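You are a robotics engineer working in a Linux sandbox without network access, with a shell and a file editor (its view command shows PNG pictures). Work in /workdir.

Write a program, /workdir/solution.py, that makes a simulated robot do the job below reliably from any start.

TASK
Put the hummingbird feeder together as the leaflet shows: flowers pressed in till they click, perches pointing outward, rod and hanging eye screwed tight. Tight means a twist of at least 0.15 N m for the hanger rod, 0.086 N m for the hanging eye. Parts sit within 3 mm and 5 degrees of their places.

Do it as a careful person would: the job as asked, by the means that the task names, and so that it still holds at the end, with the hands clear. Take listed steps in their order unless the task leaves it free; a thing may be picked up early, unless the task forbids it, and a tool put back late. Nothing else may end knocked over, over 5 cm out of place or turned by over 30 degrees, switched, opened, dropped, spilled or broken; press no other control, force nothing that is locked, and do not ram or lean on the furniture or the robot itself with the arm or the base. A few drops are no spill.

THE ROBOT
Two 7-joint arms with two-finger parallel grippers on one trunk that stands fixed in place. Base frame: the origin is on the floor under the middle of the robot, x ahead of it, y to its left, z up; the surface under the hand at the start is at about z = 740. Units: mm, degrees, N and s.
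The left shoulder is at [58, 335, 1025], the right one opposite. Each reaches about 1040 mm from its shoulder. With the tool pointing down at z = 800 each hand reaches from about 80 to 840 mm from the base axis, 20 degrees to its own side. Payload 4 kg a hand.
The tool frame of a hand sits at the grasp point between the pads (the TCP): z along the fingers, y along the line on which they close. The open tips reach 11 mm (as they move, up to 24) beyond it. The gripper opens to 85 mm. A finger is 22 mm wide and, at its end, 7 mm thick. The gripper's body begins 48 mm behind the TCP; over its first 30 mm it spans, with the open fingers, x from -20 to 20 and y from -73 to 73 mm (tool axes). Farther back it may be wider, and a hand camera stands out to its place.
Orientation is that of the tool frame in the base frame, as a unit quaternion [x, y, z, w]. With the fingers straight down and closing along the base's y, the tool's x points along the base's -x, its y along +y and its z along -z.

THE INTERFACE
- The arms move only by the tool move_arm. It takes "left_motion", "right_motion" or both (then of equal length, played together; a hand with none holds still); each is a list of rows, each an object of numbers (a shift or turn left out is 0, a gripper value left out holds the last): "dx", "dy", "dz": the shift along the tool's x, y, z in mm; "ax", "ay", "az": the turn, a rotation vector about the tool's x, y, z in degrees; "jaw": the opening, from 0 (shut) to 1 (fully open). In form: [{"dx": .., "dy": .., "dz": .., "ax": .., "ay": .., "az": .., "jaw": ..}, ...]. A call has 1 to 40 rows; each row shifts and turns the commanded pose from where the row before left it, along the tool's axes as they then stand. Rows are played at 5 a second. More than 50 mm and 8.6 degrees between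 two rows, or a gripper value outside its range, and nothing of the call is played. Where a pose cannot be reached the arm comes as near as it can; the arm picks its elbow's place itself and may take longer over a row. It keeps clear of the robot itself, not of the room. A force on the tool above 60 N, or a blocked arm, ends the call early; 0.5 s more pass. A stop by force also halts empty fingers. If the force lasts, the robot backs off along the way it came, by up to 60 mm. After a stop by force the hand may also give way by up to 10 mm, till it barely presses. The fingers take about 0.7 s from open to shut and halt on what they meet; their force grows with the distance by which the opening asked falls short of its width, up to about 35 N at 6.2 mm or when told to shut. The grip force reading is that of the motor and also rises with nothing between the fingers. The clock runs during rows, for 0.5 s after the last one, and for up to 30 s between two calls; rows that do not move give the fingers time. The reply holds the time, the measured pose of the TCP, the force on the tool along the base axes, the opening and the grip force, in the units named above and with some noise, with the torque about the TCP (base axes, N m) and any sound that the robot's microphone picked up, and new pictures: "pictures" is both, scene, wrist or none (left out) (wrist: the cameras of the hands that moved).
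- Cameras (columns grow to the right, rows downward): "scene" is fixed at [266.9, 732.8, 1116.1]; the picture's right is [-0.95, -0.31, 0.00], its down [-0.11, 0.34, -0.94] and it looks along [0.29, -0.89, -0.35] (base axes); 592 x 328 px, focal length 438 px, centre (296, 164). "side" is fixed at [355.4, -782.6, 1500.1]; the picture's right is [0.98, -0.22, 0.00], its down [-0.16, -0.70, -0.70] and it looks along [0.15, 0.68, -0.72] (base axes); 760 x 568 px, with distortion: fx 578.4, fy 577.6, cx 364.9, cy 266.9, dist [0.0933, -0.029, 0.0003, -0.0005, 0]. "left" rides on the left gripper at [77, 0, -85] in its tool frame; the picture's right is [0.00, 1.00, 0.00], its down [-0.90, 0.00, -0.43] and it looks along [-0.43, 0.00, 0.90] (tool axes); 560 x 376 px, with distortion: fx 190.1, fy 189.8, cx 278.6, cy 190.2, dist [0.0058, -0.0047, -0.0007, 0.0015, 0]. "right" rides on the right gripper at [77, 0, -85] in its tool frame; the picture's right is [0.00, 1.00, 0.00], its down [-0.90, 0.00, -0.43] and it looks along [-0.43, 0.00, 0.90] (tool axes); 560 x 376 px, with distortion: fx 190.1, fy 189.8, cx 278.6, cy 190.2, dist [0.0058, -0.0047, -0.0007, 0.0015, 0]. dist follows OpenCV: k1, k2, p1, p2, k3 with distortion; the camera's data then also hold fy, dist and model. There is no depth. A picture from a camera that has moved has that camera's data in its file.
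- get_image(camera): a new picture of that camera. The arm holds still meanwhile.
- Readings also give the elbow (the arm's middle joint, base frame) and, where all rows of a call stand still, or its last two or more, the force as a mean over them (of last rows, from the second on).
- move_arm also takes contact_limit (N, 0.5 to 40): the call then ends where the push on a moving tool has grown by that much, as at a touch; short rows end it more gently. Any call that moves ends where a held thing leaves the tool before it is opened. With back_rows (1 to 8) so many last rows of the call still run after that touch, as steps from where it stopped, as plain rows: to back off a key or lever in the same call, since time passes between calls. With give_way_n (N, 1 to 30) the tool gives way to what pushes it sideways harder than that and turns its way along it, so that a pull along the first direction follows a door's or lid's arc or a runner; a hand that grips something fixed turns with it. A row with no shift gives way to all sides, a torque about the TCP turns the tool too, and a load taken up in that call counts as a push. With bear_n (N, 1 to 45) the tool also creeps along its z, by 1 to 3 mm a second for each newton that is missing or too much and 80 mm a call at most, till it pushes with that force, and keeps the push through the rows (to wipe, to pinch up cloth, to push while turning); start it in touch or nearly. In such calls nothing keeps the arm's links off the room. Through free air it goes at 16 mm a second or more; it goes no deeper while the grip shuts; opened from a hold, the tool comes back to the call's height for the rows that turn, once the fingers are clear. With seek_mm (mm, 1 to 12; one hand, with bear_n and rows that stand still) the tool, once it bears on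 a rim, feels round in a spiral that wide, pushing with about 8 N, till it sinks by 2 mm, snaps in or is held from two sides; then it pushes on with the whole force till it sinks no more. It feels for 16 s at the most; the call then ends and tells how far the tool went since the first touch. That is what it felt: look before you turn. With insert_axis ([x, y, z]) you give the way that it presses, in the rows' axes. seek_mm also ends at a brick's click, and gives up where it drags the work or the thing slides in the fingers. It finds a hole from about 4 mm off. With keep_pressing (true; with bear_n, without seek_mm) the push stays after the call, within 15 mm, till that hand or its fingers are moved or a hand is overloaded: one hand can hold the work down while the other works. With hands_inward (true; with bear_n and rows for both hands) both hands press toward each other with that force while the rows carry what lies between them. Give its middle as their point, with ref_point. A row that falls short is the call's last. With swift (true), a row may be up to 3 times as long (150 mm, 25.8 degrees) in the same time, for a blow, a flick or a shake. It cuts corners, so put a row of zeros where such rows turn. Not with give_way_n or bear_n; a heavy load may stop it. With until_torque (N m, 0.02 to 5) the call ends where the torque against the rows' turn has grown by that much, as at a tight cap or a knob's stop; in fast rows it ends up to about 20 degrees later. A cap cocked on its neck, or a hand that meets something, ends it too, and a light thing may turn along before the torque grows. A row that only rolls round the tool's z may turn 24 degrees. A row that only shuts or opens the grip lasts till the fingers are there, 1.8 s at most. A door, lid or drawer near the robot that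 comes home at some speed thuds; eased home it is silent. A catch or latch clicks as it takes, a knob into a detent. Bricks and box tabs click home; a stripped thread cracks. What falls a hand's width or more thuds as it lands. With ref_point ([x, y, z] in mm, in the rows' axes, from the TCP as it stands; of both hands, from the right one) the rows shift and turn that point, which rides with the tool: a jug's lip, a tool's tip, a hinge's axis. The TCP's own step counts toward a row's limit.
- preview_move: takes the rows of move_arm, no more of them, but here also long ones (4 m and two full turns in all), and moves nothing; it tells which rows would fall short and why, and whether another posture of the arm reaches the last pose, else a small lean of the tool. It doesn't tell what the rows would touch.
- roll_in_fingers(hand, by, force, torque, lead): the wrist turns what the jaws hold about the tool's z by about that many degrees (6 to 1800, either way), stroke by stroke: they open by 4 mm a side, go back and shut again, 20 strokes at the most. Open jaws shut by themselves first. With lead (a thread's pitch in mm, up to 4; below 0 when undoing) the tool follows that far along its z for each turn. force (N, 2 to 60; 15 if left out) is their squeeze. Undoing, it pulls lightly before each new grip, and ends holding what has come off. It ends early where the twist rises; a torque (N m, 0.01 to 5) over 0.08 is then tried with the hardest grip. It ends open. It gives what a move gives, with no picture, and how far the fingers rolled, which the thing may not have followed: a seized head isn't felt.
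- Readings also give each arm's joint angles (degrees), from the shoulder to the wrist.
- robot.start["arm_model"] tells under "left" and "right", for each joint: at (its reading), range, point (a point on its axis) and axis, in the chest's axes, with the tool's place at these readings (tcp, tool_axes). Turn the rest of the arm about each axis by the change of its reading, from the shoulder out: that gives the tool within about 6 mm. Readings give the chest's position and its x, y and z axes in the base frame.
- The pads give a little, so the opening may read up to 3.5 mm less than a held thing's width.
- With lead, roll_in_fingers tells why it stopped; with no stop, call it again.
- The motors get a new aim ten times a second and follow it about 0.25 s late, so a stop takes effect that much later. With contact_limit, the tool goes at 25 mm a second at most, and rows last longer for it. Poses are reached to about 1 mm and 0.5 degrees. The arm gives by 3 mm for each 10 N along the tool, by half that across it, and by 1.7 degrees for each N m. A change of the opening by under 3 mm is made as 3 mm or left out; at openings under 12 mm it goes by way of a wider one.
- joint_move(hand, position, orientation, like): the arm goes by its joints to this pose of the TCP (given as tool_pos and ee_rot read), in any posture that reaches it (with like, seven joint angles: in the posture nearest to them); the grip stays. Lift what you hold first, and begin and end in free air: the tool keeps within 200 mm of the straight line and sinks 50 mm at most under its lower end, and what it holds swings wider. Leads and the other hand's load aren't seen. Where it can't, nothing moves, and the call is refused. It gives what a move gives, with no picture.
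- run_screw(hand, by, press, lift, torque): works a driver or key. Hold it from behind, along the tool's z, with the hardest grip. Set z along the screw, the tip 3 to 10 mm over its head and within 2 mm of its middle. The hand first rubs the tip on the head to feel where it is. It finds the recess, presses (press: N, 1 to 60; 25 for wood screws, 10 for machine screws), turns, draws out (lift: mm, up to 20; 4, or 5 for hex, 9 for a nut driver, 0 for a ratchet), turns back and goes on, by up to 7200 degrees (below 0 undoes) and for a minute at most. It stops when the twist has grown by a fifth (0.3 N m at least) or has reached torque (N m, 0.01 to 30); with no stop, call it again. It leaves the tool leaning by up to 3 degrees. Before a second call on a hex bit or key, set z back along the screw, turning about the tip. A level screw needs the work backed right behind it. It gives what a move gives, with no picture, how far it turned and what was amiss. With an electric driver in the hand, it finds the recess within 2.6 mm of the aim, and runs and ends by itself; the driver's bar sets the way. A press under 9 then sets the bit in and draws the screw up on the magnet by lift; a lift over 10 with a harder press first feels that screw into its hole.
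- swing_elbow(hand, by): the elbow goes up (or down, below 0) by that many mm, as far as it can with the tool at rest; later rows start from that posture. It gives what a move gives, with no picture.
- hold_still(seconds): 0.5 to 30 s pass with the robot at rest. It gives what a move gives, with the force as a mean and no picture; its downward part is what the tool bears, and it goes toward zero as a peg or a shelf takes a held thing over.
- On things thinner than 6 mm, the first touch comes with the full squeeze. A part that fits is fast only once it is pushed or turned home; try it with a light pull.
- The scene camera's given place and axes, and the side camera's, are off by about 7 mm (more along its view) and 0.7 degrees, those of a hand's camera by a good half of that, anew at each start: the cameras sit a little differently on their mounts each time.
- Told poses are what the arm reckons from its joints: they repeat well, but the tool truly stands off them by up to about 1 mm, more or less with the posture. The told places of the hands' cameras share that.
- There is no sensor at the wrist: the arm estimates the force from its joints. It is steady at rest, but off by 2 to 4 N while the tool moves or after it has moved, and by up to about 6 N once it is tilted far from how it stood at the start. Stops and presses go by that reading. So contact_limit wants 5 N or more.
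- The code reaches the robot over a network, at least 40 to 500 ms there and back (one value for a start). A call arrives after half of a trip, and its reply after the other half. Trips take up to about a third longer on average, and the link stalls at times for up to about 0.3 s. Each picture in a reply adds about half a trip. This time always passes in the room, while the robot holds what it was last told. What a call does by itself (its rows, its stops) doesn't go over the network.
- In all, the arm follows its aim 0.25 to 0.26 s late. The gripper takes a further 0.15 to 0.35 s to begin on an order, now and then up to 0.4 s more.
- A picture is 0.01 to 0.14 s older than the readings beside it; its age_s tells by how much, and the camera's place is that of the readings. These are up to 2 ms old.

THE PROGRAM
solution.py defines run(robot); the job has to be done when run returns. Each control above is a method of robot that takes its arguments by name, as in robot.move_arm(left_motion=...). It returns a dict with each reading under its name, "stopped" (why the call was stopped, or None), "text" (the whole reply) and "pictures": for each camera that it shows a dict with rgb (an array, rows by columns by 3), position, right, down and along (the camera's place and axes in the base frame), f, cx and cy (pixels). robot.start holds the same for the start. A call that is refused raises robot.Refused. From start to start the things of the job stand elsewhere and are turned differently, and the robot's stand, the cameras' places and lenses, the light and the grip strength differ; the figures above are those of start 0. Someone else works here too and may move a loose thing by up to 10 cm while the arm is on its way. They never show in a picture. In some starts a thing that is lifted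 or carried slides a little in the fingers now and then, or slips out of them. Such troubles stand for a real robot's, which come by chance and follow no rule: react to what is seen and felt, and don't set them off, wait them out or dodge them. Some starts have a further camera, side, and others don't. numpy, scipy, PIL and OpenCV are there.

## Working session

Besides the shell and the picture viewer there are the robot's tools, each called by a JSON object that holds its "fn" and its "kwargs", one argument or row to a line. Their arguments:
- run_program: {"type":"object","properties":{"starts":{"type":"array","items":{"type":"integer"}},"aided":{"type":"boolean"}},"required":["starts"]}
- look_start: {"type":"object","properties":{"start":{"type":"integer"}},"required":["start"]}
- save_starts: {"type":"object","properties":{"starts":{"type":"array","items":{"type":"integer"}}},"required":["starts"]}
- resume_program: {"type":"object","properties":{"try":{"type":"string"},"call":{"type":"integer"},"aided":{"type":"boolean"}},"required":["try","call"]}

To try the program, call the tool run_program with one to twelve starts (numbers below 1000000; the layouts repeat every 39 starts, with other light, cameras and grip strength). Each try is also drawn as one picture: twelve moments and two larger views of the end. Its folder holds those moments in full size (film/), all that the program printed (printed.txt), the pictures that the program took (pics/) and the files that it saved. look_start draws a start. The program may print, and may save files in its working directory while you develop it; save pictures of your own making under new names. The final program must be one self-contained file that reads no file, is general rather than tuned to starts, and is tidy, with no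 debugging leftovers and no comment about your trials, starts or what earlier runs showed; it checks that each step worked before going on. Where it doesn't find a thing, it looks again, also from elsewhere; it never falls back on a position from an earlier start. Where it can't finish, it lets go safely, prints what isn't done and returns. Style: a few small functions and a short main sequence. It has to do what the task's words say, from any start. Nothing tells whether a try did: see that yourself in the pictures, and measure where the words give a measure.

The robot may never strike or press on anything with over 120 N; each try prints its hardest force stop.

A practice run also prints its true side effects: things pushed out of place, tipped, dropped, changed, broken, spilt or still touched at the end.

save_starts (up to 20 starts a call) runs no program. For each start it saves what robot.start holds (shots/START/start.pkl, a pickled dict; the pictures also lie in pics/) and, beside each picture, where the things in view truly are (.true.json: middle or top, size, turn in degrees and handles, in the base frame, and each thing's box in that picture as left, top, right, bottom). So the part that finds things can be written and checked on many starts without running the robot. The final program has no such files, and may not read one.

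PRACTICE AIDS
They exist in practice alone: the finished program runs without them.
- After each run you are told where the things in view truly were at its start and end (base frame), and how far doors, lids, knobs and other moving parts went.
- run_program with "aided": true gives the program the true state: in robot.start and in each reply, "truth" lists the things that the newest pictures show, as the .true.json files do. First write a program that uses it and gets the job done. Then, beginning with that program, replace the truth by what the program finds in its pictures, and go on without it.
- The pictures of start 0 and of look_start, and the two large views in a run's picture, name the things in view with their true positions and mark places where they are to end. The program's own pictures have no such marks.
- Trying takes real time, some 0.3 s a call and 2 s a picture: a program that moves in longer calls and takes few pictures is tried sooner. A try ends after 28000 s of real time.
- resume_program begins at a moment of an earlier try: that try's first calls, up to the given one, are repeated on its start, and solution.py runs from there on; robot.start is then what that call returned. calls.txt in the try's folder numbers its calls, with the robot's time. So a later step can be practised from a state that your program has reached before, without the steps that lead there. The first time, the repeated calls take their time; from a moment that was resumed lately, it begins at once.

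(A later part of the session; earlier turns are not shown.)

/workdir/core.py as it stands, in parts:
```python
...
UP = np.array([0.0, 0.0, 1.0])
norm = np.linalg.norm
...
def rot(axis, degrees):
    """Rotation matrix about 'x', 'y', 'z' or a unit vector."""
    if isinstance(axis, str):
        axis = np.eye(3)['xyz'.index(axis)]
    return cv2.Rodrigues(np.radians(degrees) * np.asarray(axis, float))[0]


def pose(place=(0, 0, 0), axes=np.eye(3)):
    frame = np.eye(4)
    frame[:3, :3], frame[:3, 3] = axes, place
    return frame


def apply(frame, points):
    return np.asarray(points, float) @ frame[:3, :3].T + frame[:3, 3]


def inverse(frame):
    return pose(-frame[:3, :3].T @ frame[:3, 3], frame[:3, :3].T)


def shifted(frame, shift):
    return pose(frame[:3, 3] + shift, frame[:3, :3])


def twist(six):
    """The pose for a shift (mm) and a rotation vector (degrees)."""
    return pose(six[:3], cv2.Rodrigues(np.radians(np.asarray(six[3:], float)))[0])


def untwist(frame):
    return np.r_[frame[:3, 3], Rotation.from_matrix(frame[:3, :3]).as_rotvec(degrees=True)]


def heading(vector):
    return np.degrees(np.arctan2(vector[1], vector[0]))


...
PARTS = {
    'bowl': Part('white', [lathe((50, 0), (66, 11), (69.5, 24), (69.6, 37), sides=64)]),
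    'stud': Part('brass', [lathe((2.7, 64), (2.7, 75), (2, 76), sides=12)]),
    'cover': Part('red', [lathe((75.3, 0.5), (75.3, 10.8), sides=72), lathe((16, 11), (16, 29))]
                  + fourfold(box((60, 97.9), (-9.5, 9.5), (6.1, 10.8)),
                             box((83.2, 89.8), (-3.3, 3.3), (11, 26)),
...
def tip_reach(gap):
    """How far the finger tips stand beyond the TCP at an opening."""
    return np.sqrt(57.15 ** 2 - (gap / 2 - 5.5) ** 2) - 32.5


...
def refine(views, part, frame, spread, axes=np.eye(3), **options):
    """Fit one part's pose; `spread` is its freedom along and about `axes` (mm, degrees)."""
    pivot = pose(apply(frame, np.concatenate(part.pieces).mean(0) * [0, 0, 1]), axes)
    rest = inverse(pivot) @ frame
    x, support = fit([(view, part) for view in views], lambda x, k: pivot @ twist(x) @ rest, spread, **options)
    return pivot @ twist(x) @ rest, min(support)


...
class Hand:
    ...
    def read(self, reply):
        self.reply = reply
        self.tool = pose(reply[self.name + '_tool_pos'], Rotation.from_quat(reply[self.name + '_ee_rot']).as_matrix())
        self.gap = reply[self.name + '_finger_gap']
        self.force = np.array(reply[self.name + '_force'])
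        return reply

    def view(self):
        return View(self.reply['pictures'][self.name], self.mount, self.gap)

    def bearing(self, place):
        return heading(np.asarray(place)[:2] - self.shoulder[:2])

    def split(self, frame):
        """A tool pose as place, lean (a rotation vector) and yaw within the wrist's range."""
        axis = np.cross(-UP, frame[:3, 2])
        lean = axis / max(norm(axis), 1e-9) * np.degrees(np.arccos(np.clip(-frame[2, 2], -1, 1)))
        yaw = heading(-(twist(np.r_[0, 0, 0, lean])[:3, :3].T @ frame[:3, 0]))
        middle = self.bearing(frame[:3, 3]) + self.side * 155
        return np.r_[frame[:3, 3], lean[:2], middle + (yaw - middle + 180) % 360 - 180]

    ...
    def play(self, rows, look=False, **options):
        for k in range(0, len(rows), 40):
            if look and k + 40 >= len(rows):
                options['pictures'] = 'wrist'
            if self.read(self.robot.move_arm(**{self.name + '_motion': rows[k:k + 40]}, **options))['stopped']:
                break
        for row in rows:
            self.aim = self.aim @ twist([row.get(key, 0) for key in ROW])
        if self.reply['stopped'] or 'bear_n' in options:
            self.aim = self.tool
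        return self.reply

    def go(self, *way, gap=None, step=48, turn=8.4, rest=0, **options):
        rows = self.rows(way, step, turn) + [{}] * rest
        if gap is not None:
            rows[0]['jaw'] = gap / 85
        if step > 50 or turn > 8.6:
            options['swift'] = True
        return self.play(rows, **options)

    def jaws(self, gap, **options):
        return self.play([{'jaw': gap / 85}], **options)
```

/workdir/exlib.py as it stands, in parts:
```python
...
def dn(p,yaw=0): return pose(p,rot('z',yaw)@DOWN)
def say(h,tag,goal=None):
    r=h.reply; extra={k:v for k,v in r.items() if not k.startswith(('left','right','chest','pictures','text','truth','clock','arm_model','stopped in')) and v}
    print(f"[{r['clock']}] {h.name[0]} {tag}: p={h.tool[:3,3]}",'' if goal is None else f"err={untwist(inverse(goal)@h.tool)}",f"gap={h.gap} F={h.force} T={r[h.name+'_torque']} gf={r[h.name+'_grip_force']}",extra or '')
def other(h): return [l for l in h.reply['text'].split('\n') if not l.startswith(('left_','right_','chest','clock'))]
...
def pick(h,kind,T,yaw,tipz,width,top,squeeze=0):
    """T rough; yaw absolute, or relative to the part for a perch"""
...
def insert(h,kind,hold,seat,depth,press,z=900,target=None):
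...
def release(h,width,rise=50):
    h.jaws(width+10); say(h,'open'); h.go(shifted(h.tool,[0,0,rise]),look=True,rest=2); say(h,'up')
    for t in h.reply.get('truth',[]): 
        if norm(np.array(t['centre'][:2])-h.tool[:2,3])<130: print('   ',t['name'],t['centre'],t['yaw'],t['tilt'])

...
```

View /workdir/runs/007_start16/film.png

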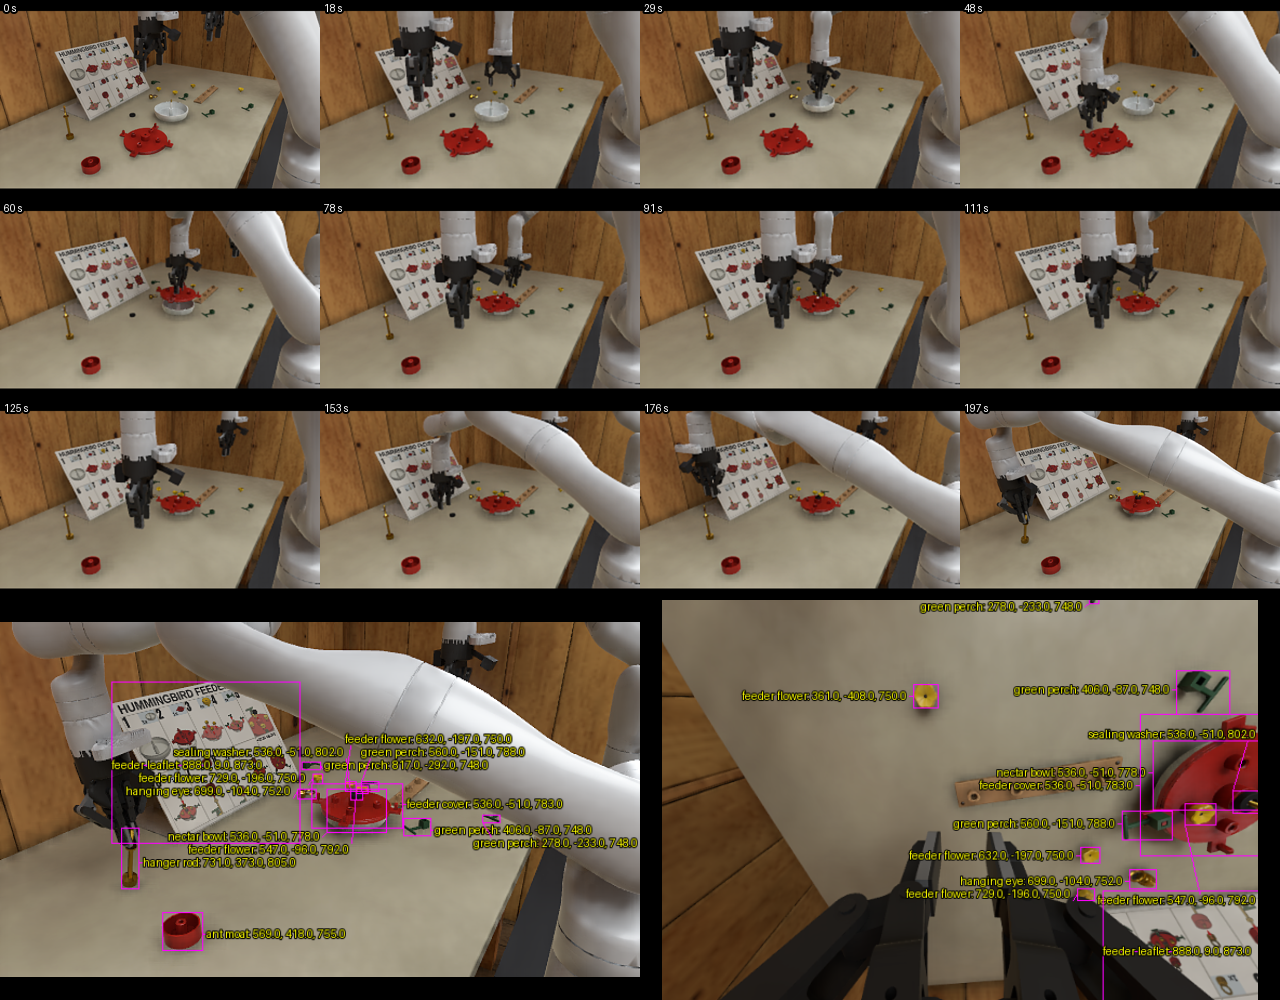

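```bash
cd /workdir && grep -n " 16[0-9]\.\| 17[0-9]\." runs/007_start16/calls.txt
python3 - <<'E'
import re
s=open('/workdir/core.py').read()
s=s.replace("""        if self.reply['stopped'] or 'bear_n' in options:
            self.aim = self.tool""","""        if self.reply['stopped'] or 'bear_n' in options or norm(untwist(inverse(self.aim) @ self.tool)) > 6:
            self.aim = self.tool""")
open('/workdir/core.py','w').write(s)
E
cat > ex5.py <<'E'
def snap(h,*names):
    r=h.robot.get_image(camera=h.name)
    for t in r.get('truth',[]):
        if any(n in t['name'] for n in names): print('   ',{k:v for k,v in t.items() if k not in('size','box')})
def run(robot):
    L,R=Hand(robot,'left'),Hand(robot,'right')
    L.mount=twist(np.array([-1.24,  5.28, -0.76, -0.1 , -0.31, -0.55]))
    C=pose((537.02,-50,769),rot('z',-76.8))
    hold=pick(L,'rod',pose((760,343,740)),280,93,6,129)
    L.go(shifted(L.aim,[0,0,30]),shifted(L.aim,[-120,-100,110])); say(L,'in'); print(other(L))
    insert(L,'rod',hold,pose(C[:3,3]+[0,0,40]),7,5,960,('cover',C))
    snap(L,'rod','cover','bowl')
    for k in range(3):
        L.play([{'az':20}]*4,bear_n=5); say(L,'turn'); print(other(L)); 
    snap(L,'rod','cover','bowl')
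    for k in range(3):
        L.read(robot.roll_in_fingers(hand='left',by=720,lead=1,torque=.1)); say(L,'roll'); print(other(L))
        snap(L,'rod','cover','bowl')
E
cat core.py exlib.py ex5.py > solution.py
```

```text
105:105 160.4 s move_arm
106:106 161.7 s move_arm
107:107 162.9 s move_arm
108:108 164.7 s move_arm
109:109 166.4 s move_arm
110:110 167.8 s move_arm
111:111 176.1 s move_arm
112:112 178.4 s move_arm
113:113 179.8 s move_arm
```

{"fn": "resume_program", "kwargs": {
  "try": "007_start16",
  "call": 110,
  "aided": true
}}

```text
start 16: the program ran to its end; ended at 371 s after 20 calls; force stops 0; side effects: none; picture: runs/008_start16/film.png
truly, at the start (base frame, mm): nectar bowl middle [535.0, 10.0, 778.0], turned 89.0 degrees; feeder cover middle [516.0, 220.0, 754.0], turned -125.0 degrees; green perch middle [406.0, -87.0, 748.0], turned 60.0 degrees; green perch middle [817.0, -292.0, 748.0], turned -97.0 degrees; green perch middle [278.0, -233.0, 748.0], turned 68.0 degrees; green perch middle [575.0, -189.0, 748.0], turned 86.0 degrees; sealing washer middle [675.0, 93.0, 744.0], turned 92.0 degrees; ant moat middle [569.0, 418.0, 755.0], turned 63.0 degrees; feeder flower middle [729.0, -196.0, 750.0], turned 146.0 degrees; feeder flower middle [632.0, -197.0, 750.0], turned -145.0 degrees; feeder flower middle [361.0, -408.0, 750.0], turned 51.0 degrees; feeder flower middle [595.0, -330.0, 750.0], turned 130.0 degrees; hanger rod middle [760.0, 343.0, 804.0], turned -78.0 degrees; hanging eye middle [699.0, -104.0, 752.0], turned -36.0 degrees; feeder leaflet middle [888.0, 9.0, 873.0], turned -91.0 degrees
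truly, at the end (base frame, mm): nectar bowl middle [533.0, -48.0, 778.0], turned -114.0 degrees; feeder cover middle [533.0, -48.0, 783.0], turned 32.0 degrees; green perch middle [406.0, -87.0, 748.0], turned 60.0 degrees; green perch middle [817.0, -292.0, 748.0], turned -97.0 degrees; green perch middle [278.0, -233.0, 748.0], turned 68.0 degrees; green perch middle [555.0, 52.0, 788.0], turned 78.0 degrees; sealing washer middle [533.0, -48.0, 802.0], turned -104.0 degrees; ant moat middle [569.0, 418.0, 755.0], turned 63.0 degrees; feeder flower middle [729.0, -196.0, 750.0], turned 146.0 degrees; feeder flower middle [632.0, -197.0, 750.0], turned -145.0 degrees; feeder flower middle [361.0, -408.0, 750.0], turned 51.0 degrees; feeder flower middle [543.0, -2.0, 792.0], turned -75.0 degrees; hanger rod middle [533.0, -48.0, 870.0], turned 90.0 degrees; hanging eye middle [699.0, -104.0, 752.0], turned -36.0 degrees; feeder leaflet middle [888.0, 9.0, 873.0], turned -91.0 degrees
ger rod', 'centre': [536.0, -50.0, 876.0], 'yaw': -77.0, 'tilt': 0, 'foot_top_z': [812.0, 941.0]}
[192.0] l turn: p=[536.1 -50.2 930.1]  gap=5.2 F=[ 1.4 -0.6  3.8] T=[-0.05, 0.11, -0.07] gf=26.6 
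["left joints allow a turn about the tool's z of: [250.0, -150.0]"]
[194.7] l turn: p=[535.9 -50.8 929.9]  gap=5.6 F=[ 2.6 -1.3  3.7] T=[0.0, 0.44, -0.05] gf=25.7 
["left joints allow a turn about the tool's z of: [170.0, -220.0]"]
[197.3] l turn: p=[535.4 -50.6 929.6]  gap=5.6 F=[ 2.  -1.9  3.3] T=[0.08, 0.32, 0.05] gf=26.0 
["left joints allow a turn about the tool's z of: [90.0, -300.0]"]
    {'name': 'nectar bowl', 'centre': [536.0, -50.0, 778.0], 'yaw': 92.0, 'tilt': 0, 'foot_top_z': [740.0, 816.0]}
    {'name': 'feeder cover', 'centre': [536.0, -50.0, 784.0], 'yaw': -121.0, 'tilt': 0, 'foot_top_z': [769.0, 798.0]}
    {'name': 'hanger rod', 'centre': [536.0, -50.0, 876.0], 'yaw': 58.0, 'tilt': 0, 'foot_top_z': [811.0, 940.0]}
[254.8] l roll: p=[532.5 -50.5 928.4]  gap=12.7 F=[-0.1  0.4  0.6] T=[-0.11, 0.12, -0.06] gf=0.1 {'fingers rolled': 720.0, 'strokes': 5}
['fingers rolled: 720.0', 'strokes: 5']
    {'name': 'nectar bowl', 'centre': [533.0, -50.0, 778.0], 'yaw': 48.0, 'tilt': 0, 'foot_top_z': [740.0, 816.0]}
    {'name': 'feeder cover', 'centre': [533.0, -50.0, 783.0], 'yaw': -166.0, 'tilt': 0, 'foot_top_z': [769.0, 798.0]}
    {'name': 'hanger rod', 'centre': [533.0, -50.0, 874.0], 'yaw': 59.0, 'tilt': 0, 'foot_top_z': [809.0, 938.0]}
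[312.8] l roll: p=[532.2 -51.2 927.7]  gap=12.7 F=[0.2 0.8 1. ] T=[-0.12, 0.13, 0.06] gf=0.1 {'fingers rolled': 720.0, 'strokes': 5}
['fingers rolled: 720.0', 'strokes: 5']
    {'name': 'nectar bowl', 'centre': [533.0, -49.0, 778.0], 'yaw': 15.0, 'tilt': 0, 'foot_top_z': [740.0, 816.0]}
    {'name': 'feeder cover', 'centre': [534.0, -49.0, 783.0], 'yaw': 161.0, 'tilt': 0, 'foot_top_z': [769.0, 798.0]}
    {'name': 'hanger rod', 'centre': [533.0, -49.0, 872.0], 'yaw': 59.0, 'tilt': 0, 'foot_top_z': [808.0, 937.0]}
[370.6] l roll: p=[531.7 -51.1 927.8]  gap=12.7 F=[0.9 0.  0.9] T=[0.01, 0.24, 0.02] gf=0.0 {'fingers rolled': 720.0, 'strokes': 5}
['fingers rolled: 720.0', 'strokes: 5']
    {'name': 'nectar bowl', 'centre': [533.0, -48.0, 778.0], 'yaw': -114.0, 'tilt': 0, 'foot_top_z': [740.0, 816.0]}
    {'name': 'feeder cover', 'centre': [533.0, -48.0, 783.0], 'yaw': 32.0, 'tilt': 0, 'foot_top_z': [769.0, 798.0]}
    {'name': 'hanger rod', 'centre': [533.0, -48.0, 870.0], 'yaw': 90.0, 'tilt': 0, 'foot_top_z': [806.0, 935.0]}
```

```bash
cd /workdir && cat runs/008_start16/printed.txt | cut -c1-300 | head -24; cat runs/008_start16/calls.txt | tail -22
```

```text
[176.2] l look: p=[767.7 302.5 914.6] err=[-1.22  0.55 -0.6  -0.41  0.05  0.34] gap=21.6 F=[1.3 0.1 0.1] T=[0.05, 0.24, -0.08] gf=0.0 
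 fit rod [760.28 344.35 740.  ] 0.7075661975662401 1.0
[177.8] l down: p=[761.1 344.2 858.5] err=[-0.29  0.78 -0.9  -0.41  0.05  0.34] gap=21.6 F=[ 0.1  0.9 -0.5] T=[-0.08, 0.05, -0.04] gf=0.0 
[179.0] l shut: p=[761.2 344.  858.5] err=[-0.51  0.85 -0.9  -0.41  0.05  0.34] gap=5.6 F=[ 0.4  1.2 -0.5] T=[-0.13, 0.09, -0.02] gf=26.1 
[180.2] l lift: p=[761.1 343.  873.6]  gap=5.6 F=[-0.4 -0.5 -0.1] T=[0.0, 0.11, 0.0] gf=25.9 
 inhand [-0.66  0.5   3.73 -0.2  -0.84  0.32] 0.9552238805970149
[181.9] l in: p=[639.7 244.4 982.7]  gap=5.6 F=[ 1.8  0.3 -1.5] T=[-0.02, 0.39, 0.0] gf=25.8 
["left joints allow a turn about the tool's z of: [290.0, -100.0]"]
[184.7] l hover: p=[535.5 -51.  952.1] err=[-0.47 -0.81  0.38 -0.4  -0.11  0.03] gap=5.6 F=[ 1.4 -0.8 -0.3] T=[0.0, 0.33, 0.03] gf=26.1 
 inhand [-1.97  0.55  0.21 -0.94 -3.22 -0.16] 0.5
 target [536.98 -49.2  769.  ] -76.48469193521387 0.9927272727272727
[186.0] l near: p=[535.4 -49.8 937. ] err=[-0.05 -0.81  0.48 -0.38 -0.27  0.34] gap=5.6 F=[0.7 0.7 0.1] T=[-0.11, 0.18, -0.07] gf=26.0 
[187.3] l descend: p=[535.6 -50.1 930.7] err=[-0.38 -0.63 -3.22 -0.3  -0.35  0.25] gap=5.6 F=[ 1.7 -0.3  1.1] T=[-0.26, 0.33, -0.04] gf=26.1 {'stopped': "stopped in row 1 (left hand): the force on the tool changed by as much as was asked; the commanded pose now lies on the row's line, as far along a
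["left joints allow a turn about the tool's z of: [330.0, -70.0]", "stopped in row 1 (left hand): the force on the tool changed by as much as was asked; the commanded pose now lies on the row's line, as far along as the tool got"]
[189.1] l press: p=[536.  -50.3 930.3] err=[-0.64 -0.27 -2.81 -0.22 -0.26  0.34] gap=5.6 F=[1.8 0.1 4.2] T=[-0.23, 0.4, -0.04] gf=26.5 
["left joints allow a turn about the tool's z of: [330.0, -70.0]"]
    {'name': 'nectar bowl', 'centre': [537.0, -51.0, 778.0], 'yaw': 93.0, 'tilt': 0, 'foot_top_z': [740.0, 816.0]}
    {'name': 'feeder cover', 'centre': [537.0, -50.0, 784.0], 'yaw': -121.0, 'tilt': 0, 'foot_top_z': [769.0, 798.0]}
    {'name': 'hanger rod', 'centre': [536.0, -50.0, 876.0], 'yaw': -77.0, 'tilt': 0, 'foot_top_z': [812.0, 941.0]}
[192.0] l turn: p=[536.1 -50.2 930.1]  gap=5.2 F=[ 1.4 -0.6  3.8] T=[-0.05, 0.11, -0.07] gf=26.6 
["left joints allow a turn about the tool's z of: [250.0, -150.0]"]
[194.7] l turn: p=[535.9 -50.8 929.9]  gap=5.6 F=[ 2.6 -1.3  3.7] T=[0.0, 0.44, -0.05] gf=25.7 
["left joints allow a turn about the tool's z of: [170.0, -220.0]"]
[197.3] l turn: p=[535.4 -50.6 929.6]  gap=5.6 F=[ 2.  -1.9  3.3] T=[0.08, 0.32, 0.05] gf=26.0 
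109 166.5 s move_arm
110 167.9 s move_arm
111 176.2 s move_arm
112 177.8 s move_arm
113 179.0 s move_arm
114 180.2 s move_arm
115 181.9 s move_arm
116 184.7 s move_arm
117 186.0 s move_arm
118 187.3 s move_arm
119 189.1 s move_arm
120 189.2 s get_image
121 192.0 s move_arm
122 194.7 s move_arm
123 197.3 s move_arm
124 197.4 s get_image
125 254.8 s roll_in_fingers
126 254.9 s get_image
127 312.8 s roll_in_fingers
128 312.9 s get_image
129 370.6 s roll_in_fingers
130 370.7 s get_image
```

View /workdir/runs/008_start16/film.png

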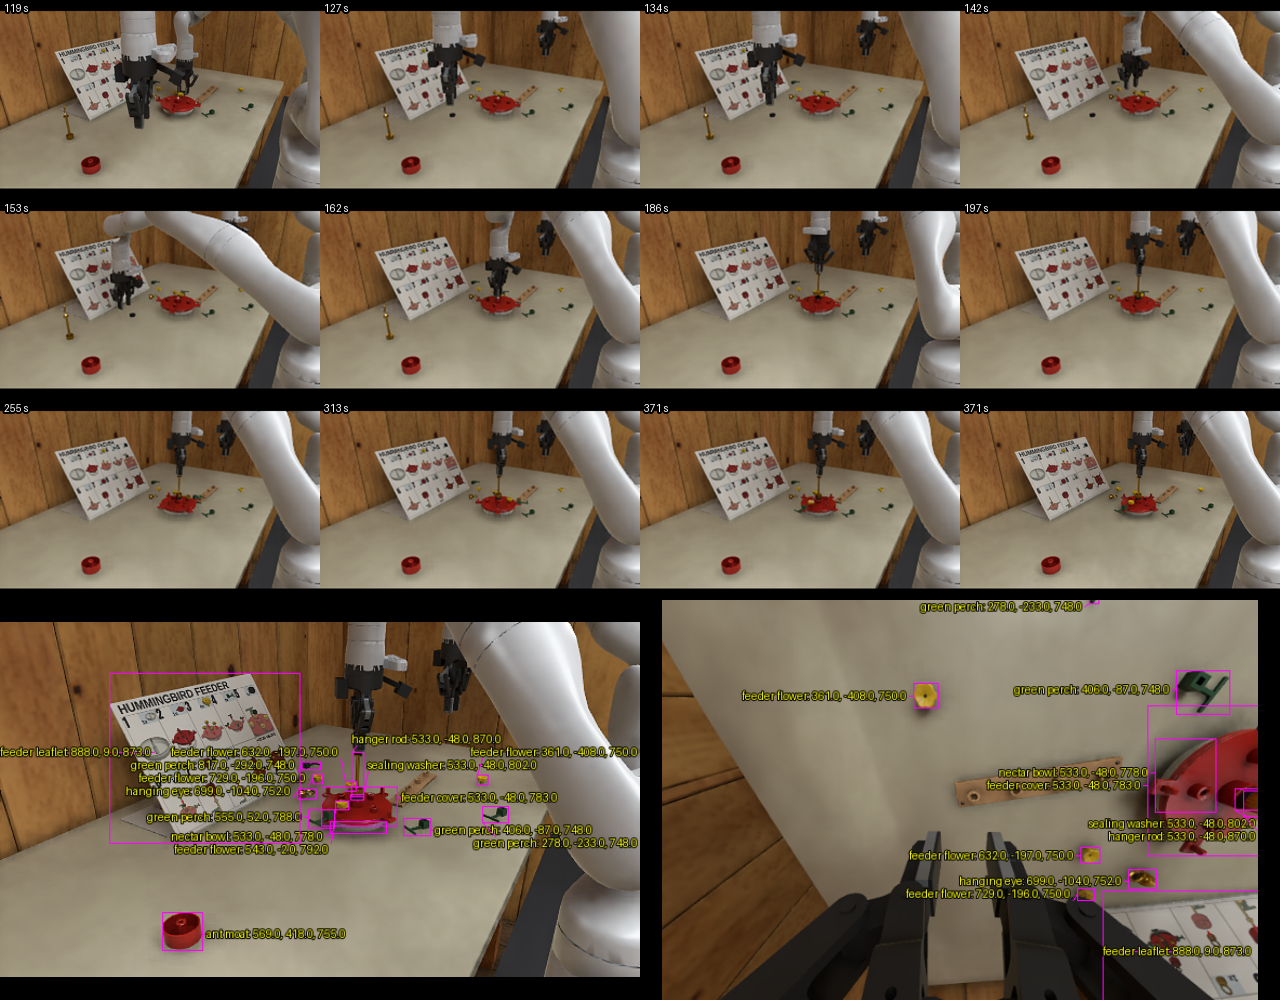

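```bash
cd /workdir && cat > ex6.py <<'E'
def snap(h):
    r=h.robot.get_image(camera='scene')
    T={t['name']:t for t in r.get('truth',[])}
    b,r=T['nectar bowl'],T['hanger rod']
    print('      bowl',b['centre'],b['yaw'],'rod',r['foot_top_z'],r['yaw'],'rel',(r['yaw']-b['yaw'])%360, 'tool',round(heading(-h.tool[:3,0]),1))
def run(robot):
    L,R=Hand(robot,'left'),Hand(robot,'right')
E
python3 - <<'E'
s=open('/workdir/ex6.py').read()
s=s.replace("    L,R=Hand(robot,'left'),Hand(robot,'right')\n","""    print(list(robot.start))
    robot.start=dict(robot.start,**robot.hold_still(seconds=1))
    L=Hand(robot,'left')
    for k in range(4): L.read(robot.hold_still(seconds=1)); say(L,'still')
    g=dn((533.5,-47.3,806+83+23.5),290)
    L.go(pose(L.aim[:3,3],g[:3,:3]),gap=32,turn=25); say(L,'back'); print(other(L))
    L.go(g,rest=1); L.jaws(0); say(L,'shut'); snap(L)
    for press,n in((12,10),(25,6),(40,6)):
        for k in range(n):
            L.play([{'az':12},{},{},{}],bear_n=press); say(L,f'turn {press}'); snap(L)
""")
open('/workdir/ex6.py','w').write(s)
E
cat core.py exlib.py ex6.py > solution.py
```

```text
(no output)
```

{"fn": "resume_program", "kwargs": {
  "try": "008_start16",
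  "call": 129,
  "aided": true
}}

```text
start 16: the program ran to its end; ended at 422 s after 53 calls; force stops 0; side effects: hf rod is still touched; picture: runs/009_start16/film.png
truly, at the start (base frame, mm): nectar bowl middle [535.0, 10.0, 778.0], turned 89.0 degrees; feeder cover middle [516.0, 220.0, 754.0], turned -125.0 degrees; green perch middle [406.0, -87.0, 748.0], turned 60.0 degrees; green perch middle [817.0, -292.0, 748.0], turned -97.0 degrees; green perch middle [278.0, -233.0, 748.0], turned 68.0 degrees; green perch middle [575.0, -189.0, 748.0], turned 86.0 degrees; sealing washer middle [675.0, 93.0, 744.0], turned 92.0 degrees; ant moat middle [569.0, 418.0, 755.0], turned 63.0 degrees; feeder flower middle [729.0, -196.0, 750.0], turned 146.0 degrees; feeder flower middle [632.0, -197.0, 750.0], turned -145.0 degrees; feeder flower middle [361.0, -408.0, 750.0], turned 51.0 degrees; feeder flower middle [595.0, -330.0, 750.0], turned 130.0 degrees; hanger rod middle [760.0, 343.0, 804.0], turned -78.0 degrees; hanging eye middle [699.0, -104.0, 752.0], turned -36.0 degrees; feeder leaflet middle [888.0, 9.0, 873.0], turned -91.0 degrees
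truly, at the end (base frame, mm): nectar bowl middle [541.0, -48.0, 778.0], turned -127.0 degrees; feeder cover middle [541.0, -48.0, 783.0], turned 19.0 degrees; green perch middle [406.0, -87.0, 748.0], turned 60.0 degrees; green perch middle [817.0, -292.0, 748.0], turned -97.0 degrees; green perch middle [278.0, -233.0, 748.0], turned 68.0 degrees; green perch middle [585.0, 44.0, 788.0], turned 65.0 degrees; sealing washer middle [541.0, -48.0, 802.0], turned -117.0 degrees; ant moat middle [569.0, 418.0, 755.0], turned 63.0 degrees; feeder flower middle [729.0, -196.0, 750.0], turned 146.0 degrees; feeder flower middle [632.0, -197.0, 750.0], turned -145.0 degrees; feeder flower middle [361.0, -408.0, 750.0], turned 51.0 degrees; feeder flower middle [561.0, -6.0, 792.0], turned -88.0 degrees; hanger rod middle [541.0, -48.0, 870.0], turned 25.0 degrees; hanging eye middle [699.0, -104.0, 752.0], turned -36.0 degrees; feeder leaflet middle [888.0, 9.0, 873.0], turned -91.0 degrees
0.1] gf=28.0 
      bowl [534.0, -48.0, 778.0] -115.0 rod [806.0, 935.0] 73.0 rel 188.0 tool -177.9
[402.1] l turn 12: p=[534.7 -48.2 898. ]  gap=17.2 F=[ 0.5  0.3 11.6] T=[0.21, 0.22, 0.08] gf=27.6 
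      bowl [534.0, -48.0, 778.0] -115.0 rod [806.0, 935.0] 73.0 rel 188.0 tool 170.0
[403.8] l turn 25: p=[535.6 -48.6 886.4]  gap=17.6 F=[-0.2 -0.5 14.9] T=[0.12, 0.16, 0.04] gf=27.4 
      bowl [534.0, -48.0, 778.0] -115.0 rod [806.0, 935.0] 73.0 rel 188.0 tool 157.9
[405.4] l turn 25: p=[535.7 -49.  886.3]  gap=17.2 F=[-2.   1.9 25.4] T=[0.0, 0.23, 0.27] gf=27.5 
      bowl [534.0, -48.0, 778.0] -115.0 rod [806.0, 935.0] 63.0 rel 178.0 tool 146.2
[407.1] l turn 25: p=[535.5 -49.6 886.1]  gap=17.2 F=[-2.9  1.6 24.2] T=[0.02, -0.05, 0.23] gf=28.2 
      bowl [534.0, -48.0, 778.0] -116.0 rod [806.0, 935.0] 53.0 rel 169.0 tool 134.3
[408.7] l turn 25: p=[535.5 -50.  886.1]  gap=17.2 F=[-1.3 -0.8 26.2] T=[-0.03, 0.4, 0.35] gf=28.1 
      bowl [534.0, -48.0, 778.0] -116.0 rod [806.0, 935.0] 47.0 rel 163.0 tool 122.2
[410.4] l turn 25: p=[535.3 -49.9 886.5]  gap=17.2 F=[-1.  -0.5 24.9] T=[-0.01, 0.34, 0.27] gf=27.8 
      bowl [534.0, -48.0, 778.0] -117.0 rod [806.0, 935.0] 45.0 rel 162.0 tool 110.5
[412.1] l turn 25: p=[535.6 -49.5 886.5]  gap=17.2 F=[-3.5  0.5 24.9] T=[0.13, -0.06, 0.0] gf=27.9 
      bowl [535.0, -47.0, 778.0] -118.0 rod [806.0, 935.0] 44.0 rel 162.0 tool 98.1
[413.8] l turn 40: p=[536.3 -50.  886.1]  gap=17.2 F=[-4.6  4.8 40.1] T=[-0.22, 0.58, 0.34] gf=27.5 
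      bowl [536.0, -47.0, 778.0] -120.0 rod [806.0, 935.0] 40.0 rel 160.0 tool 86.7
[415.5] l turn 40: p=[537.  -49.6 886. ]  gap=17.2 F=[-4.3  4.7 39.5] T=[0.12, 0.32, 0.37] gf=27.9 
      bowl [537.0, -47.0, 778.0] -121.0 rod [806.0, 935.0] 36.0 rel 157.0 tool 74.7
[417.2] l turn 40: p=[537.7 -49.4 886.2]  gap=17.2 F=[-5.5  7.  42. ] T=[-0.28, -0.01, 0.32] gf=27.1 
      bowl [539.0, -47.0, 778.0] -123.0 rod [806.0, 935.0] 34.0 rel 157.0 tool 62.4
[418.9] l turn 40: p=[539.2 -50.  886. ]  gap=17.2 F=[-1.9  1.1 40.2] T=[0.42, 0.22, 0.31] gf=28.1 
      bowl [540.0, -48.0, 778.0] -126.0 rod [806.0, 935.0] 27.0 rel 153.0 tool 50.9
[420.6] l turn 40: p=[539.4 -49.5 886. ]  gap=17.2 F=[-1.6  3.3 39.8] T=[0.17, 0.03, 0.38] gf=27.6 
      bowl [541.0, -48.0, 778.0] -127.0 rod [806.0, 935.0] 26.0 rel 153.0 tool 38.9
[422.2] l turn 40: p=[539.6 -49.1 886.2]  gap=17.2 F=[-1.6  4.1 40.2] T=[0.0, 0.3, 0.43] gf=27.8 
      bowl [541.0, -48.0, 778.0] -127.0 rod [806.0, 935.0] 25.0 rel 152.0 tool 26.7
```

```bash
cd /workdir && cat runs/009_start16/printed.txt | cut -c1-400 | head -32; cat runs/009_start16/calls.txt | tail -56 | head -12
```

```text
['stopped', 'text', 'clock', 'left_tool_pos', 'left_ee_rot', 'left_force', 'left_mean force', 'left_torque', 'left_finger_gap', 'left_grip_force', 'left_joint angles', 'left_elbow', 'right_tool_pos', 'right_ee_rot', 'right_force', 'right_mean force', 'right_torque', 'right_finger_gap', 'right_grip_force', 'right_joint angles', 'right_elbow', 'chest position', 'chest axes', 'fingers rolled', 'strok
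[373.8] l still: p=[531.6 -51.1 927.8]  gap=12.7 F=[1.  0.1 1.1] T=[-0.01, 0.29, 0.04] gf=0.0 
[375.4] l still: p=[531.6 -51.1 927.8]  gap=12.7 F=[1.  0.  0.8] T=[0.0, 0.29, 0.03] gf=0.2 
[377.0] l still: p=[531.6 -51.1 927.8]  gap=12.7 F=[0.9 0.1 1. ] T=[0.0, 0.25, 0.03] gf=0.3 
[378.6] l still: p=[531.6 -51.1 927.8]  gap=12.7 F=[0.9 0.1 0.8] T=[-0.02, 0.26, 0.04] gf=0.2 
[383.1] l back: p=[531.5 -51.6 928.9]  gap=32.0 F=[ 1.1  0.4 -0.3] T=[-0.01, 0.11, 0.01] gf=0.0 
["left joints allow a turn about the tool's z of: [330.0, -60.0]"]
[385.3] l shut: p=[533.4 -47.6 913.1]  gap=17.9 F=[-0.5 -0.1  2.1] T=[0.1, 0.11, 0.08] gf=27.5 
      bowl [533.0, -48.0, 778.0] -114.0 rod [806.0, 935.0] 90.0 rel 204.0 tool -70.2
[387.0] l turn 12: p=[533.3 -47.8 912.5]  gap=17.6 F=[-2.5  1.5 11.5] T=[-0.04, 0.24, 0.08] gf=27.6 
      bowl [533.0, -48.0, 778.0] -115.0 rod [806.0, 935.0] 84.0 rel 199.0 tool -82.1
[388.6] l turn 12: p=[533.6 -47.8 911.9]  gap=17.6 F=[-2.6  0.  11.6] T=[0.13, 0.19, 0.03] gf=27.6 
      bowl [533.0, -48.0, 778.0] -115.0 rod [806.0, 935.0] 78.0 rel 193.0 tool -94.1
[390.3] l turn 12: p=[533.4 -47.7 910.1]  gap=17.6 F=[-1.  -0.1 11.3] T=[0.11, 0.2, 0.0] gf=27.8 
      bowl [533.0, -48.0, 778.0] -115.0 rod [806.0, 935.0] 75.0 rel 190.0 tool -106.1
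[392.1] l turn 12: p=[533.8 -47.9 908.3]  gap=17.6 F=[-1.1  0.6  9.9] T=[-0.13, 0.14, -0.03] gf=28.4 
      bowl [533.0, -48.0, 778.0] -115.0 rod [806.0, 935.0] 75.0 rel 190.0 tool -118.2
[393.8] l turn 12: p=[534.  -47.7 906.6]  gap=17.6 F=[-1.8  1.2 11.6] T=[-0.1, 0.18, -0.03] gf=27.3 
      bowl [534.0, -48.0, 778.0] -115.0 rod [806.0, 935.0] 74.0 rel 189.0 tool -129.9
[395.4] l turn 12: p=[534.5 -47.6 904.9]  gap=17.6 F=[-1.  -1.3 11.2] T=[0.23, 0.24, 0.04] gf=27.9 
      bowl [534.0, -48.0, 778.0] -115.0 rod [806.0, 935.0] 74.0 rel 189.0 tool -142.1
[397.1] l turn 12: p=[534.2 -47.4 903.1]  gap=17.6 F=[ 0.1 -0.1 11.5] T=[0.05, 0.13, 0.03] gf=27.7 
      bowl [534.0, -48.0, 778.0] -115.0 rod [806.0, 935.0] 73.0 rel 188.0 tool -154.1
[398.8] l turn 12: p=[534.3 -47.7 901.6]  gap=17.6 F=[ 0.8  1.3 11.9] T=[-0.14, 0.24, 0.02] gf=27.7 
      bowl [534.0, -48.0, 778.0] -115.0 rod [806.0, 935.0] 73.0 rel 188.0 tool -166.1
[400.4] l turn 12: p=[534.6 -48.1 899.8]  gap=17.6 F=[-1.3  0.2 11.3] T=[0.19, 0.05, 0.1] gf=28.0 
      bowl [534.0, -48.0, 778.0] -115.0 rod [806.0, 935.0] 73.0 rel 188.0 tool -177.9
[402.1] l turn 12: p=[534.7 -48.2 898. ]  gap=17.2 F=[ 0.5  0.3 11.6] T=[0.21, 0.22, 0.08] gf=27.6 
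      bowl [534.0, -48.0, 778.0] -115.0 rod [806.0, 935.0] 73.0 rel 188.0 tool 170.0
[403.8] l turn 25: p=[535.6 -48.6 886.4]  gap=17.6 F=[-0.2 -0.5 14.9] T=[0.12, 0.16, 0.04] gf=27.4 
      bowl [534.0, -48.0, 778.0] -115.0 rod [806.0, 935.0] 73.0 rel 188.0 tool 157.9
[405.4] l turn 25: p=[535.7 -49.  886.3]  gap=17.2 F=[-2.   1.9 25.4] T=[0.0, 0.23, 0.27] gf=27.5 
127 312.8 s roll_in_fingers
128 312.9 s get_image
129 370.6 s roll_in_fingers
130 372.2 s hold_still
131 373.8 s hold_still
132 375.4 s hold_still
133 377.0 s hold_still
134 378.6 s hold_still
135 383.1 s move_arm
136 384.1 s move_arm
137 385.3 s move_arm
138 385.4 s get_image
```

```bash
cd /workdir && cat > ex7.py <<'E'
def snap(h,*names):
    r=h.robot.get_image(camera='scene')
    T={t['name']:t for t in r.get('truth',[])}
    print('     ',[(n,T[n]['centre'],T[n]['yaw'],T[n]['tilt'],T[n]['foot_top_z']) for n in T if any(k in n for k in names)], 'tool',round(heading(-h.tool[:3,0]),1))
def grasp(c,a,lean,px,pz,w):
    z=rot(a,lean)@-UP; x=np.cross(a,z); R=np.c_[x,a,z]
    return pose(c-R@[px,0,tip_reach(w)-pz],R)
def run(robot):
    L,R=Hand(robot,'left'),Hand(robot,'right')
    L.mount=twist(np.array([-1.24,  5.28, -0.76, -0.1 , -0.31, -0.55]))
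    R.mount=twist(np.array([-3.22, -2.95, 14.07, -0.42, -0.16, -0.29]))
    g=dn((533.5,-47.3,895),290)
    L.go(pose(L.aim[:3,3],g[:3,:3]),gap=32,turn=25); say(L,'back')
    L.go(g,rest=1); L.go(shifted(g,[0,0,-14]),contact_limit=6); say(L,'palm'); L.jaws(0); say(L,'shut'); snap(L,'rod','bowl')
    L.play([{'az':24}]*8,bear_n=8,until_torque=.1); say(L,'run'); snap(L,'rod','bowl')
    for k in range(3):
        L.play([{'az':8}]*6,bear_n=30,until_torque=.25); say(L,'tight'); snap(L,'rod','bowl')
        if L.reply['stopped']: break
    L.read(robot.hold_still(seconds=.5)); say(L,'still')
    L.jaws(35); say(L,'open'); L.go(shifted(L.tool,[0,0,85]),rest=2,look=True); say(L,'up')
    C,s=refine([L.view()],PARTS['cover'],pose((533,-48,769),rot('z',72)),[8,8,0,0,0,15],spans=(10,6,4,2.5,1.5,1.5)); print('cover',C[:3,3],heading(C[:,0]),s)
    L.go(shifted(L.aim,[0,200,0]))
    hold=pick(L,'moat',pose((569,418,740)),90,10,54,30)
    L.go(shifted(L.aim,[0,-100,230]))
    insert(L,'moat',hold,pose(C[:3,3]+[0,0,127]),39,5,960,('cover',C)); release(L,54,70)
    L.go(dn((400,400,1000),60))
    E=pose((699,-104,752),rot('z',-36)@rot('x',90))@pose((0,0,-20.7))
    R.go(dn((680,-190,850),70),gap=44,look=True,rest=2)
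    E,s=refine([R.view()],PARTS['eye'],E,[8,8,0,0,0,15]); print('eye',repr(E),s)
    a=E[:3,0]; c=apply(E,(0,0,27.4))
    gs=[grasp(c,sa*a,sl*55,-3,4,28) for sa in(1,-1) for sl in(1,-1)]
    g=[g for g in gs if g[:3,2]@E[:3,2]<0 and g[2,0]>0][0]
    R.go(shifted(g,[0,0,50]),shifted(g,[0,0,20]),rest=2,look=True); say(R,'over',shifted(g,[0,0,20]))
    R.go(g,contact_limit=8); say(R,'down',g); hold=inverse(R.tool)@E
    R.jaws(0); say(R,'shut'); R.go(shifted(g,[0,0,60]),look=True,rest=2); say(R,'lift'); snap(R,'eye')
    cands=[pose((400,-280,740),rot('z',y))@inverse(hold) for y in range(0,360,15)]
    g=max(cands,key=lambda g:-g[:3,2]@[.7,.7,0]); print(repr(g))
    R.go(shifted(g,[0,0,70]),shifted(g,[0,0,8]),rest=2,look=True); say(R,'hover',shifted(g,[0,0,8])); snap(R,'eye')
    R.go(shifted(g,[0,0,-3]),contact_limit=6); say(R,'set',g); R.jaws(44); R.go(shifted(g,[0,0,60]),rest=2,look=True); snap(R,'eye')
    E=g@hold
    hold=pick(R,'eye',E,heading(E[:,0]) ,17,4.2,42)
    R.go(shifted(R.aim,[0,0,200]))
    top=pose(C[:3,3]+[0,0,157])
    b=R.bearing(top[:3,3])
    seat=pose(top[:3,3],rot('z',b-10-heading(-inverse(hold)[:3,0])))
    insert(R,'eye',hold,seat,9,8,990,('cover',C)); snap(R,'eye','bowl')
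    for k in range(7):
        R.play([{'az':24}]*13,bear_n=8,until_torque=.1); say(R,'run'); snap(R,'eye','bowl')
        if R.reply['stopped'] and k>3: break
        n=round((b-10-R.split(R.aim)[5])/24)
        R.jaws(36); R.play([{'az':-24}]*n); say(R,'back'); R.jaws(0); say(R,'shut')
    for press in(15,15,15,25,25,25,40,40,40):
        R.play([{'az':8},{},{}],bear_n=press); say(R,f'tight {press}'); snap(R,'eye','bowl','rod')
E
cat core.py exlib.py ex7.py > solution.py; python3 -m py_compile solution.py
```

```text
(no output)
```

{"fn": "resume_program", "kwargs": {
  "try": "008_start16",
  "call": 129,
  "aided": true
}}

```text
start 16: the program ran to its end; ended at 523 s after 86 calls; force stops 0; side effects: hf eye is still touched; picture: runs/010_start16/film.png
truly, at the start (base frame, mm): nectar bowl middle [535.0, 10.0, 778.0], turned 89.0 degrees; feeder cover middle [516.0, 220.0, 754.0], turned -125.0 degrees; green perch middle [406.0, -87.0, 748.0], turned 60.0 degrees; green perch middle [817.0, -292.0, 748.0], turned -97.0 degrees; green perch middle [278.0, -233.0, 748.0], turned 68.0 degrees; green perch middle [575.0, -189.0, 748.0], turned 86.0 degrees; sealing washer middle [675.0, 93.0, 744.0], turned 92.0 degrees; ant moat middle [569.0, 418.0, 755.0], turned 63.0 degrees; feeder flower middle [729.0, -196.0, 750.0], turned 146.0 degrees; feeder flower middle [632.0, -197.0, 750.0], turned -145.0 degrees; feeder flower middle [361.0, -408.0, 750.0], turned 51.0 degrees; feeder flower middle [595.0, -330.0, 750.0], turned 130.0 degrees; hanger rod middle [760.0, 343.0, 804.0], turned -78.0 degrees; hanging eye middle [699.0, -104.0, 752.0], turned -36.0 degrees; feeder leaflet middle [888.0, 9.0, 873.0], turned -91.0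 degrees
truly, at the end (base frame, mm): nectar bowl middle [535.0, -46.0, 778.0], turned -110.0 degrees; feeder cover middle [535.0, -46.0, 783.0], turned 36.0 degrees; green perch middle [406.0, -87.0, 748.0], turned 60.0 degrees; green perch middle [817.0, -292.0, 748.0], turned -97.0 degrees; green perch middle [278.0, -233.0, 748.0], turned 68.0 degrees; green perch middle [551.0, 55.0, 788.0], turned 81.0 degrees; sealing washer middle [536.0, -47.0, 802.0], turned -100.0 degrees; ant moat middle [536.0, -46.0, 911.0], turned 68.0 degrees; feeder flower middle [729.0, -196.0, 750.0], turned 146.0 degrees; feeder flower middle [632.0, -197.0, 750.0], turned -145.0 degrees; feeder flower middle [361.0, -408.0, 750.0], turned 51.0 degrees; feeder flower middle [542.0, 0.0, 792.0], turned -71.0 degrees; hanger rod middle [536.0, -46.0, 870.0], turned 59.0 degrees; hanging eye middle [536.0, -46.0, 948.0], turned -116.0 degrees; feeder leaflet middle [888.0, 9.0, 873.0], turned -91.0 degrees
 -47.9 966.1]  gap=4.4 F=[-2.1 -2.2 14.7] T=[-0.02, 0.1, 0.15] gf=25.5 
      [('nectar bowl', [534.0, -47.0, 778.0], -110.0, 0, [740.0, 816.0]), ('hanger rod', [535.0, -47.0, 870.0], 59.0, 0, [806.0, 935.0]), ('hanging eye', [534.0, -47.0, 948.0], -60.0, 0, [927.0, 969.0])] tool -60.2
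[514.1] r tight 15: p=[535.  -47.8 966.1]  gap=4.4 F=[-1.6 -1.8 14.9] T=[-0.15, 0.28, 0.19] gf=24.9 
      [('nectar bowl', [535.0, -47.0, 778.0], -110.0, 0, [740.0, 816.0]), ('hanger rod', [535.0, -47.0, 870.0], 59.0, 0, [806.0, 935.0]), ('hanging eye', [535.0, -47.0, 948.0], -68.0, 0, [927.0, 969.0])] tool -68.2
[515.4] r tight 25: p=[534.9 -47.5 965.6]  gap=4.4 F=[-1.6 -3.2 23.6] T=[-0.15, 0.52, 0.0] gf=25.0 
      [('nectar bowl', [535.0, -47.0, 778.0], -110.0, 0, [740.0, 816.0]), ('hanger rod', [535.0, -47.0, 870.0], 59.0, 0, [806.0, 935.0]), ('hanging eye', [535.0, -46.0, 948.0], -76.0, 0, [927.0, 969.0])] tool -76.4
[516.8] r tight 25: p=[534.6 -47.3 965.5]  gap=4.4 F=[-0.7 -3.1 25.4] T=[0.17, 0.31, 0.18] gf=25.2 
      [('nectar bowl', [535.0, -47.0, 778.0], -110.0, 0, [740.0, 816.0]), ('hanger rod', [535.0, -47.0, 870.0], 59.0, 0, [806.0, 935.0]), ('hanging eye', [535.0, -46.0, 948.0], -84.0, 0, [926.0, 969.0])] tool -84.2
[518.2] r tight 25: p=[534.6 -47.1 965.5]  gap=4.4 F=[-0.9 -3.2 25.4] T=[-0.05, 0.31, 0.25] gf=25.0 
      [('nectar bowl', [535.0, -47.0, 778.0], -110.0, 0, [740.0, 816.0]), ('hanger rod', [535.0, -47.0, 870.0], 59.0, 0, [806.0, 935.0]), ('hanging eye', [535.0, -46.0, 948.0], -92.0, 0, [926.0, 969.0])] tool -92.4
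[519.7] r tight 40: p=[534.8 -47.  965.2]  gap=4.4 F=[-4.1 -4.8 39.3] T=[-0.02, 0.55, 0.11] gf=24.8 
      [('nectar bowl', [535.0, -47.0, 778.0], -110.0, 0, [740.0, 816.0]), ('hanger rod', [535.0, -47.0, 870.0], 59.0, 0, [806.0, 935.0]), ('hanging eye', [535.0, -46.0, 948.0], -100.0, 0, [926.0, 969.0])] tool -100.3
[521.1] r tight 40: p=[535.2 -47.1 964.9]  gap=4.4 F=[-4.6 -4.8 38.2] T=[0.1, 0.28, 0.12] gf=24.8 
      [('nectar bowl', [535.0, -47.0, 778.0], -110.0, 0, [740.0, 816.0]), ('hanger rod', [535.0, -46.0, 870.0], 59.0, 0, [806.0, 935.0]), ('hanging eye', [536.0, -46.0, 948.0], -108.0, 0, [926.0, 969.0])] tool -108.1
[522.4] r tight 40: p=[535.6 -47.1 964.8]  gap=4.4 F=[-5.1 -5.7 39.9] T=[0.23, 0.36, 0.03] gf=25.9 
      [('nectar bowl', [535.0, -46.0, 778.0], -110.0, 0, [740.0, 816.0]), ('hanger rod', [536.0, -46.0, 870.0], 59.0, 0, [806.0, 935.0]), ('hanging eye', [536.0, -46.0, 948.0], -116.0, 0, [926.0, 969.0])] tool -116.2
```

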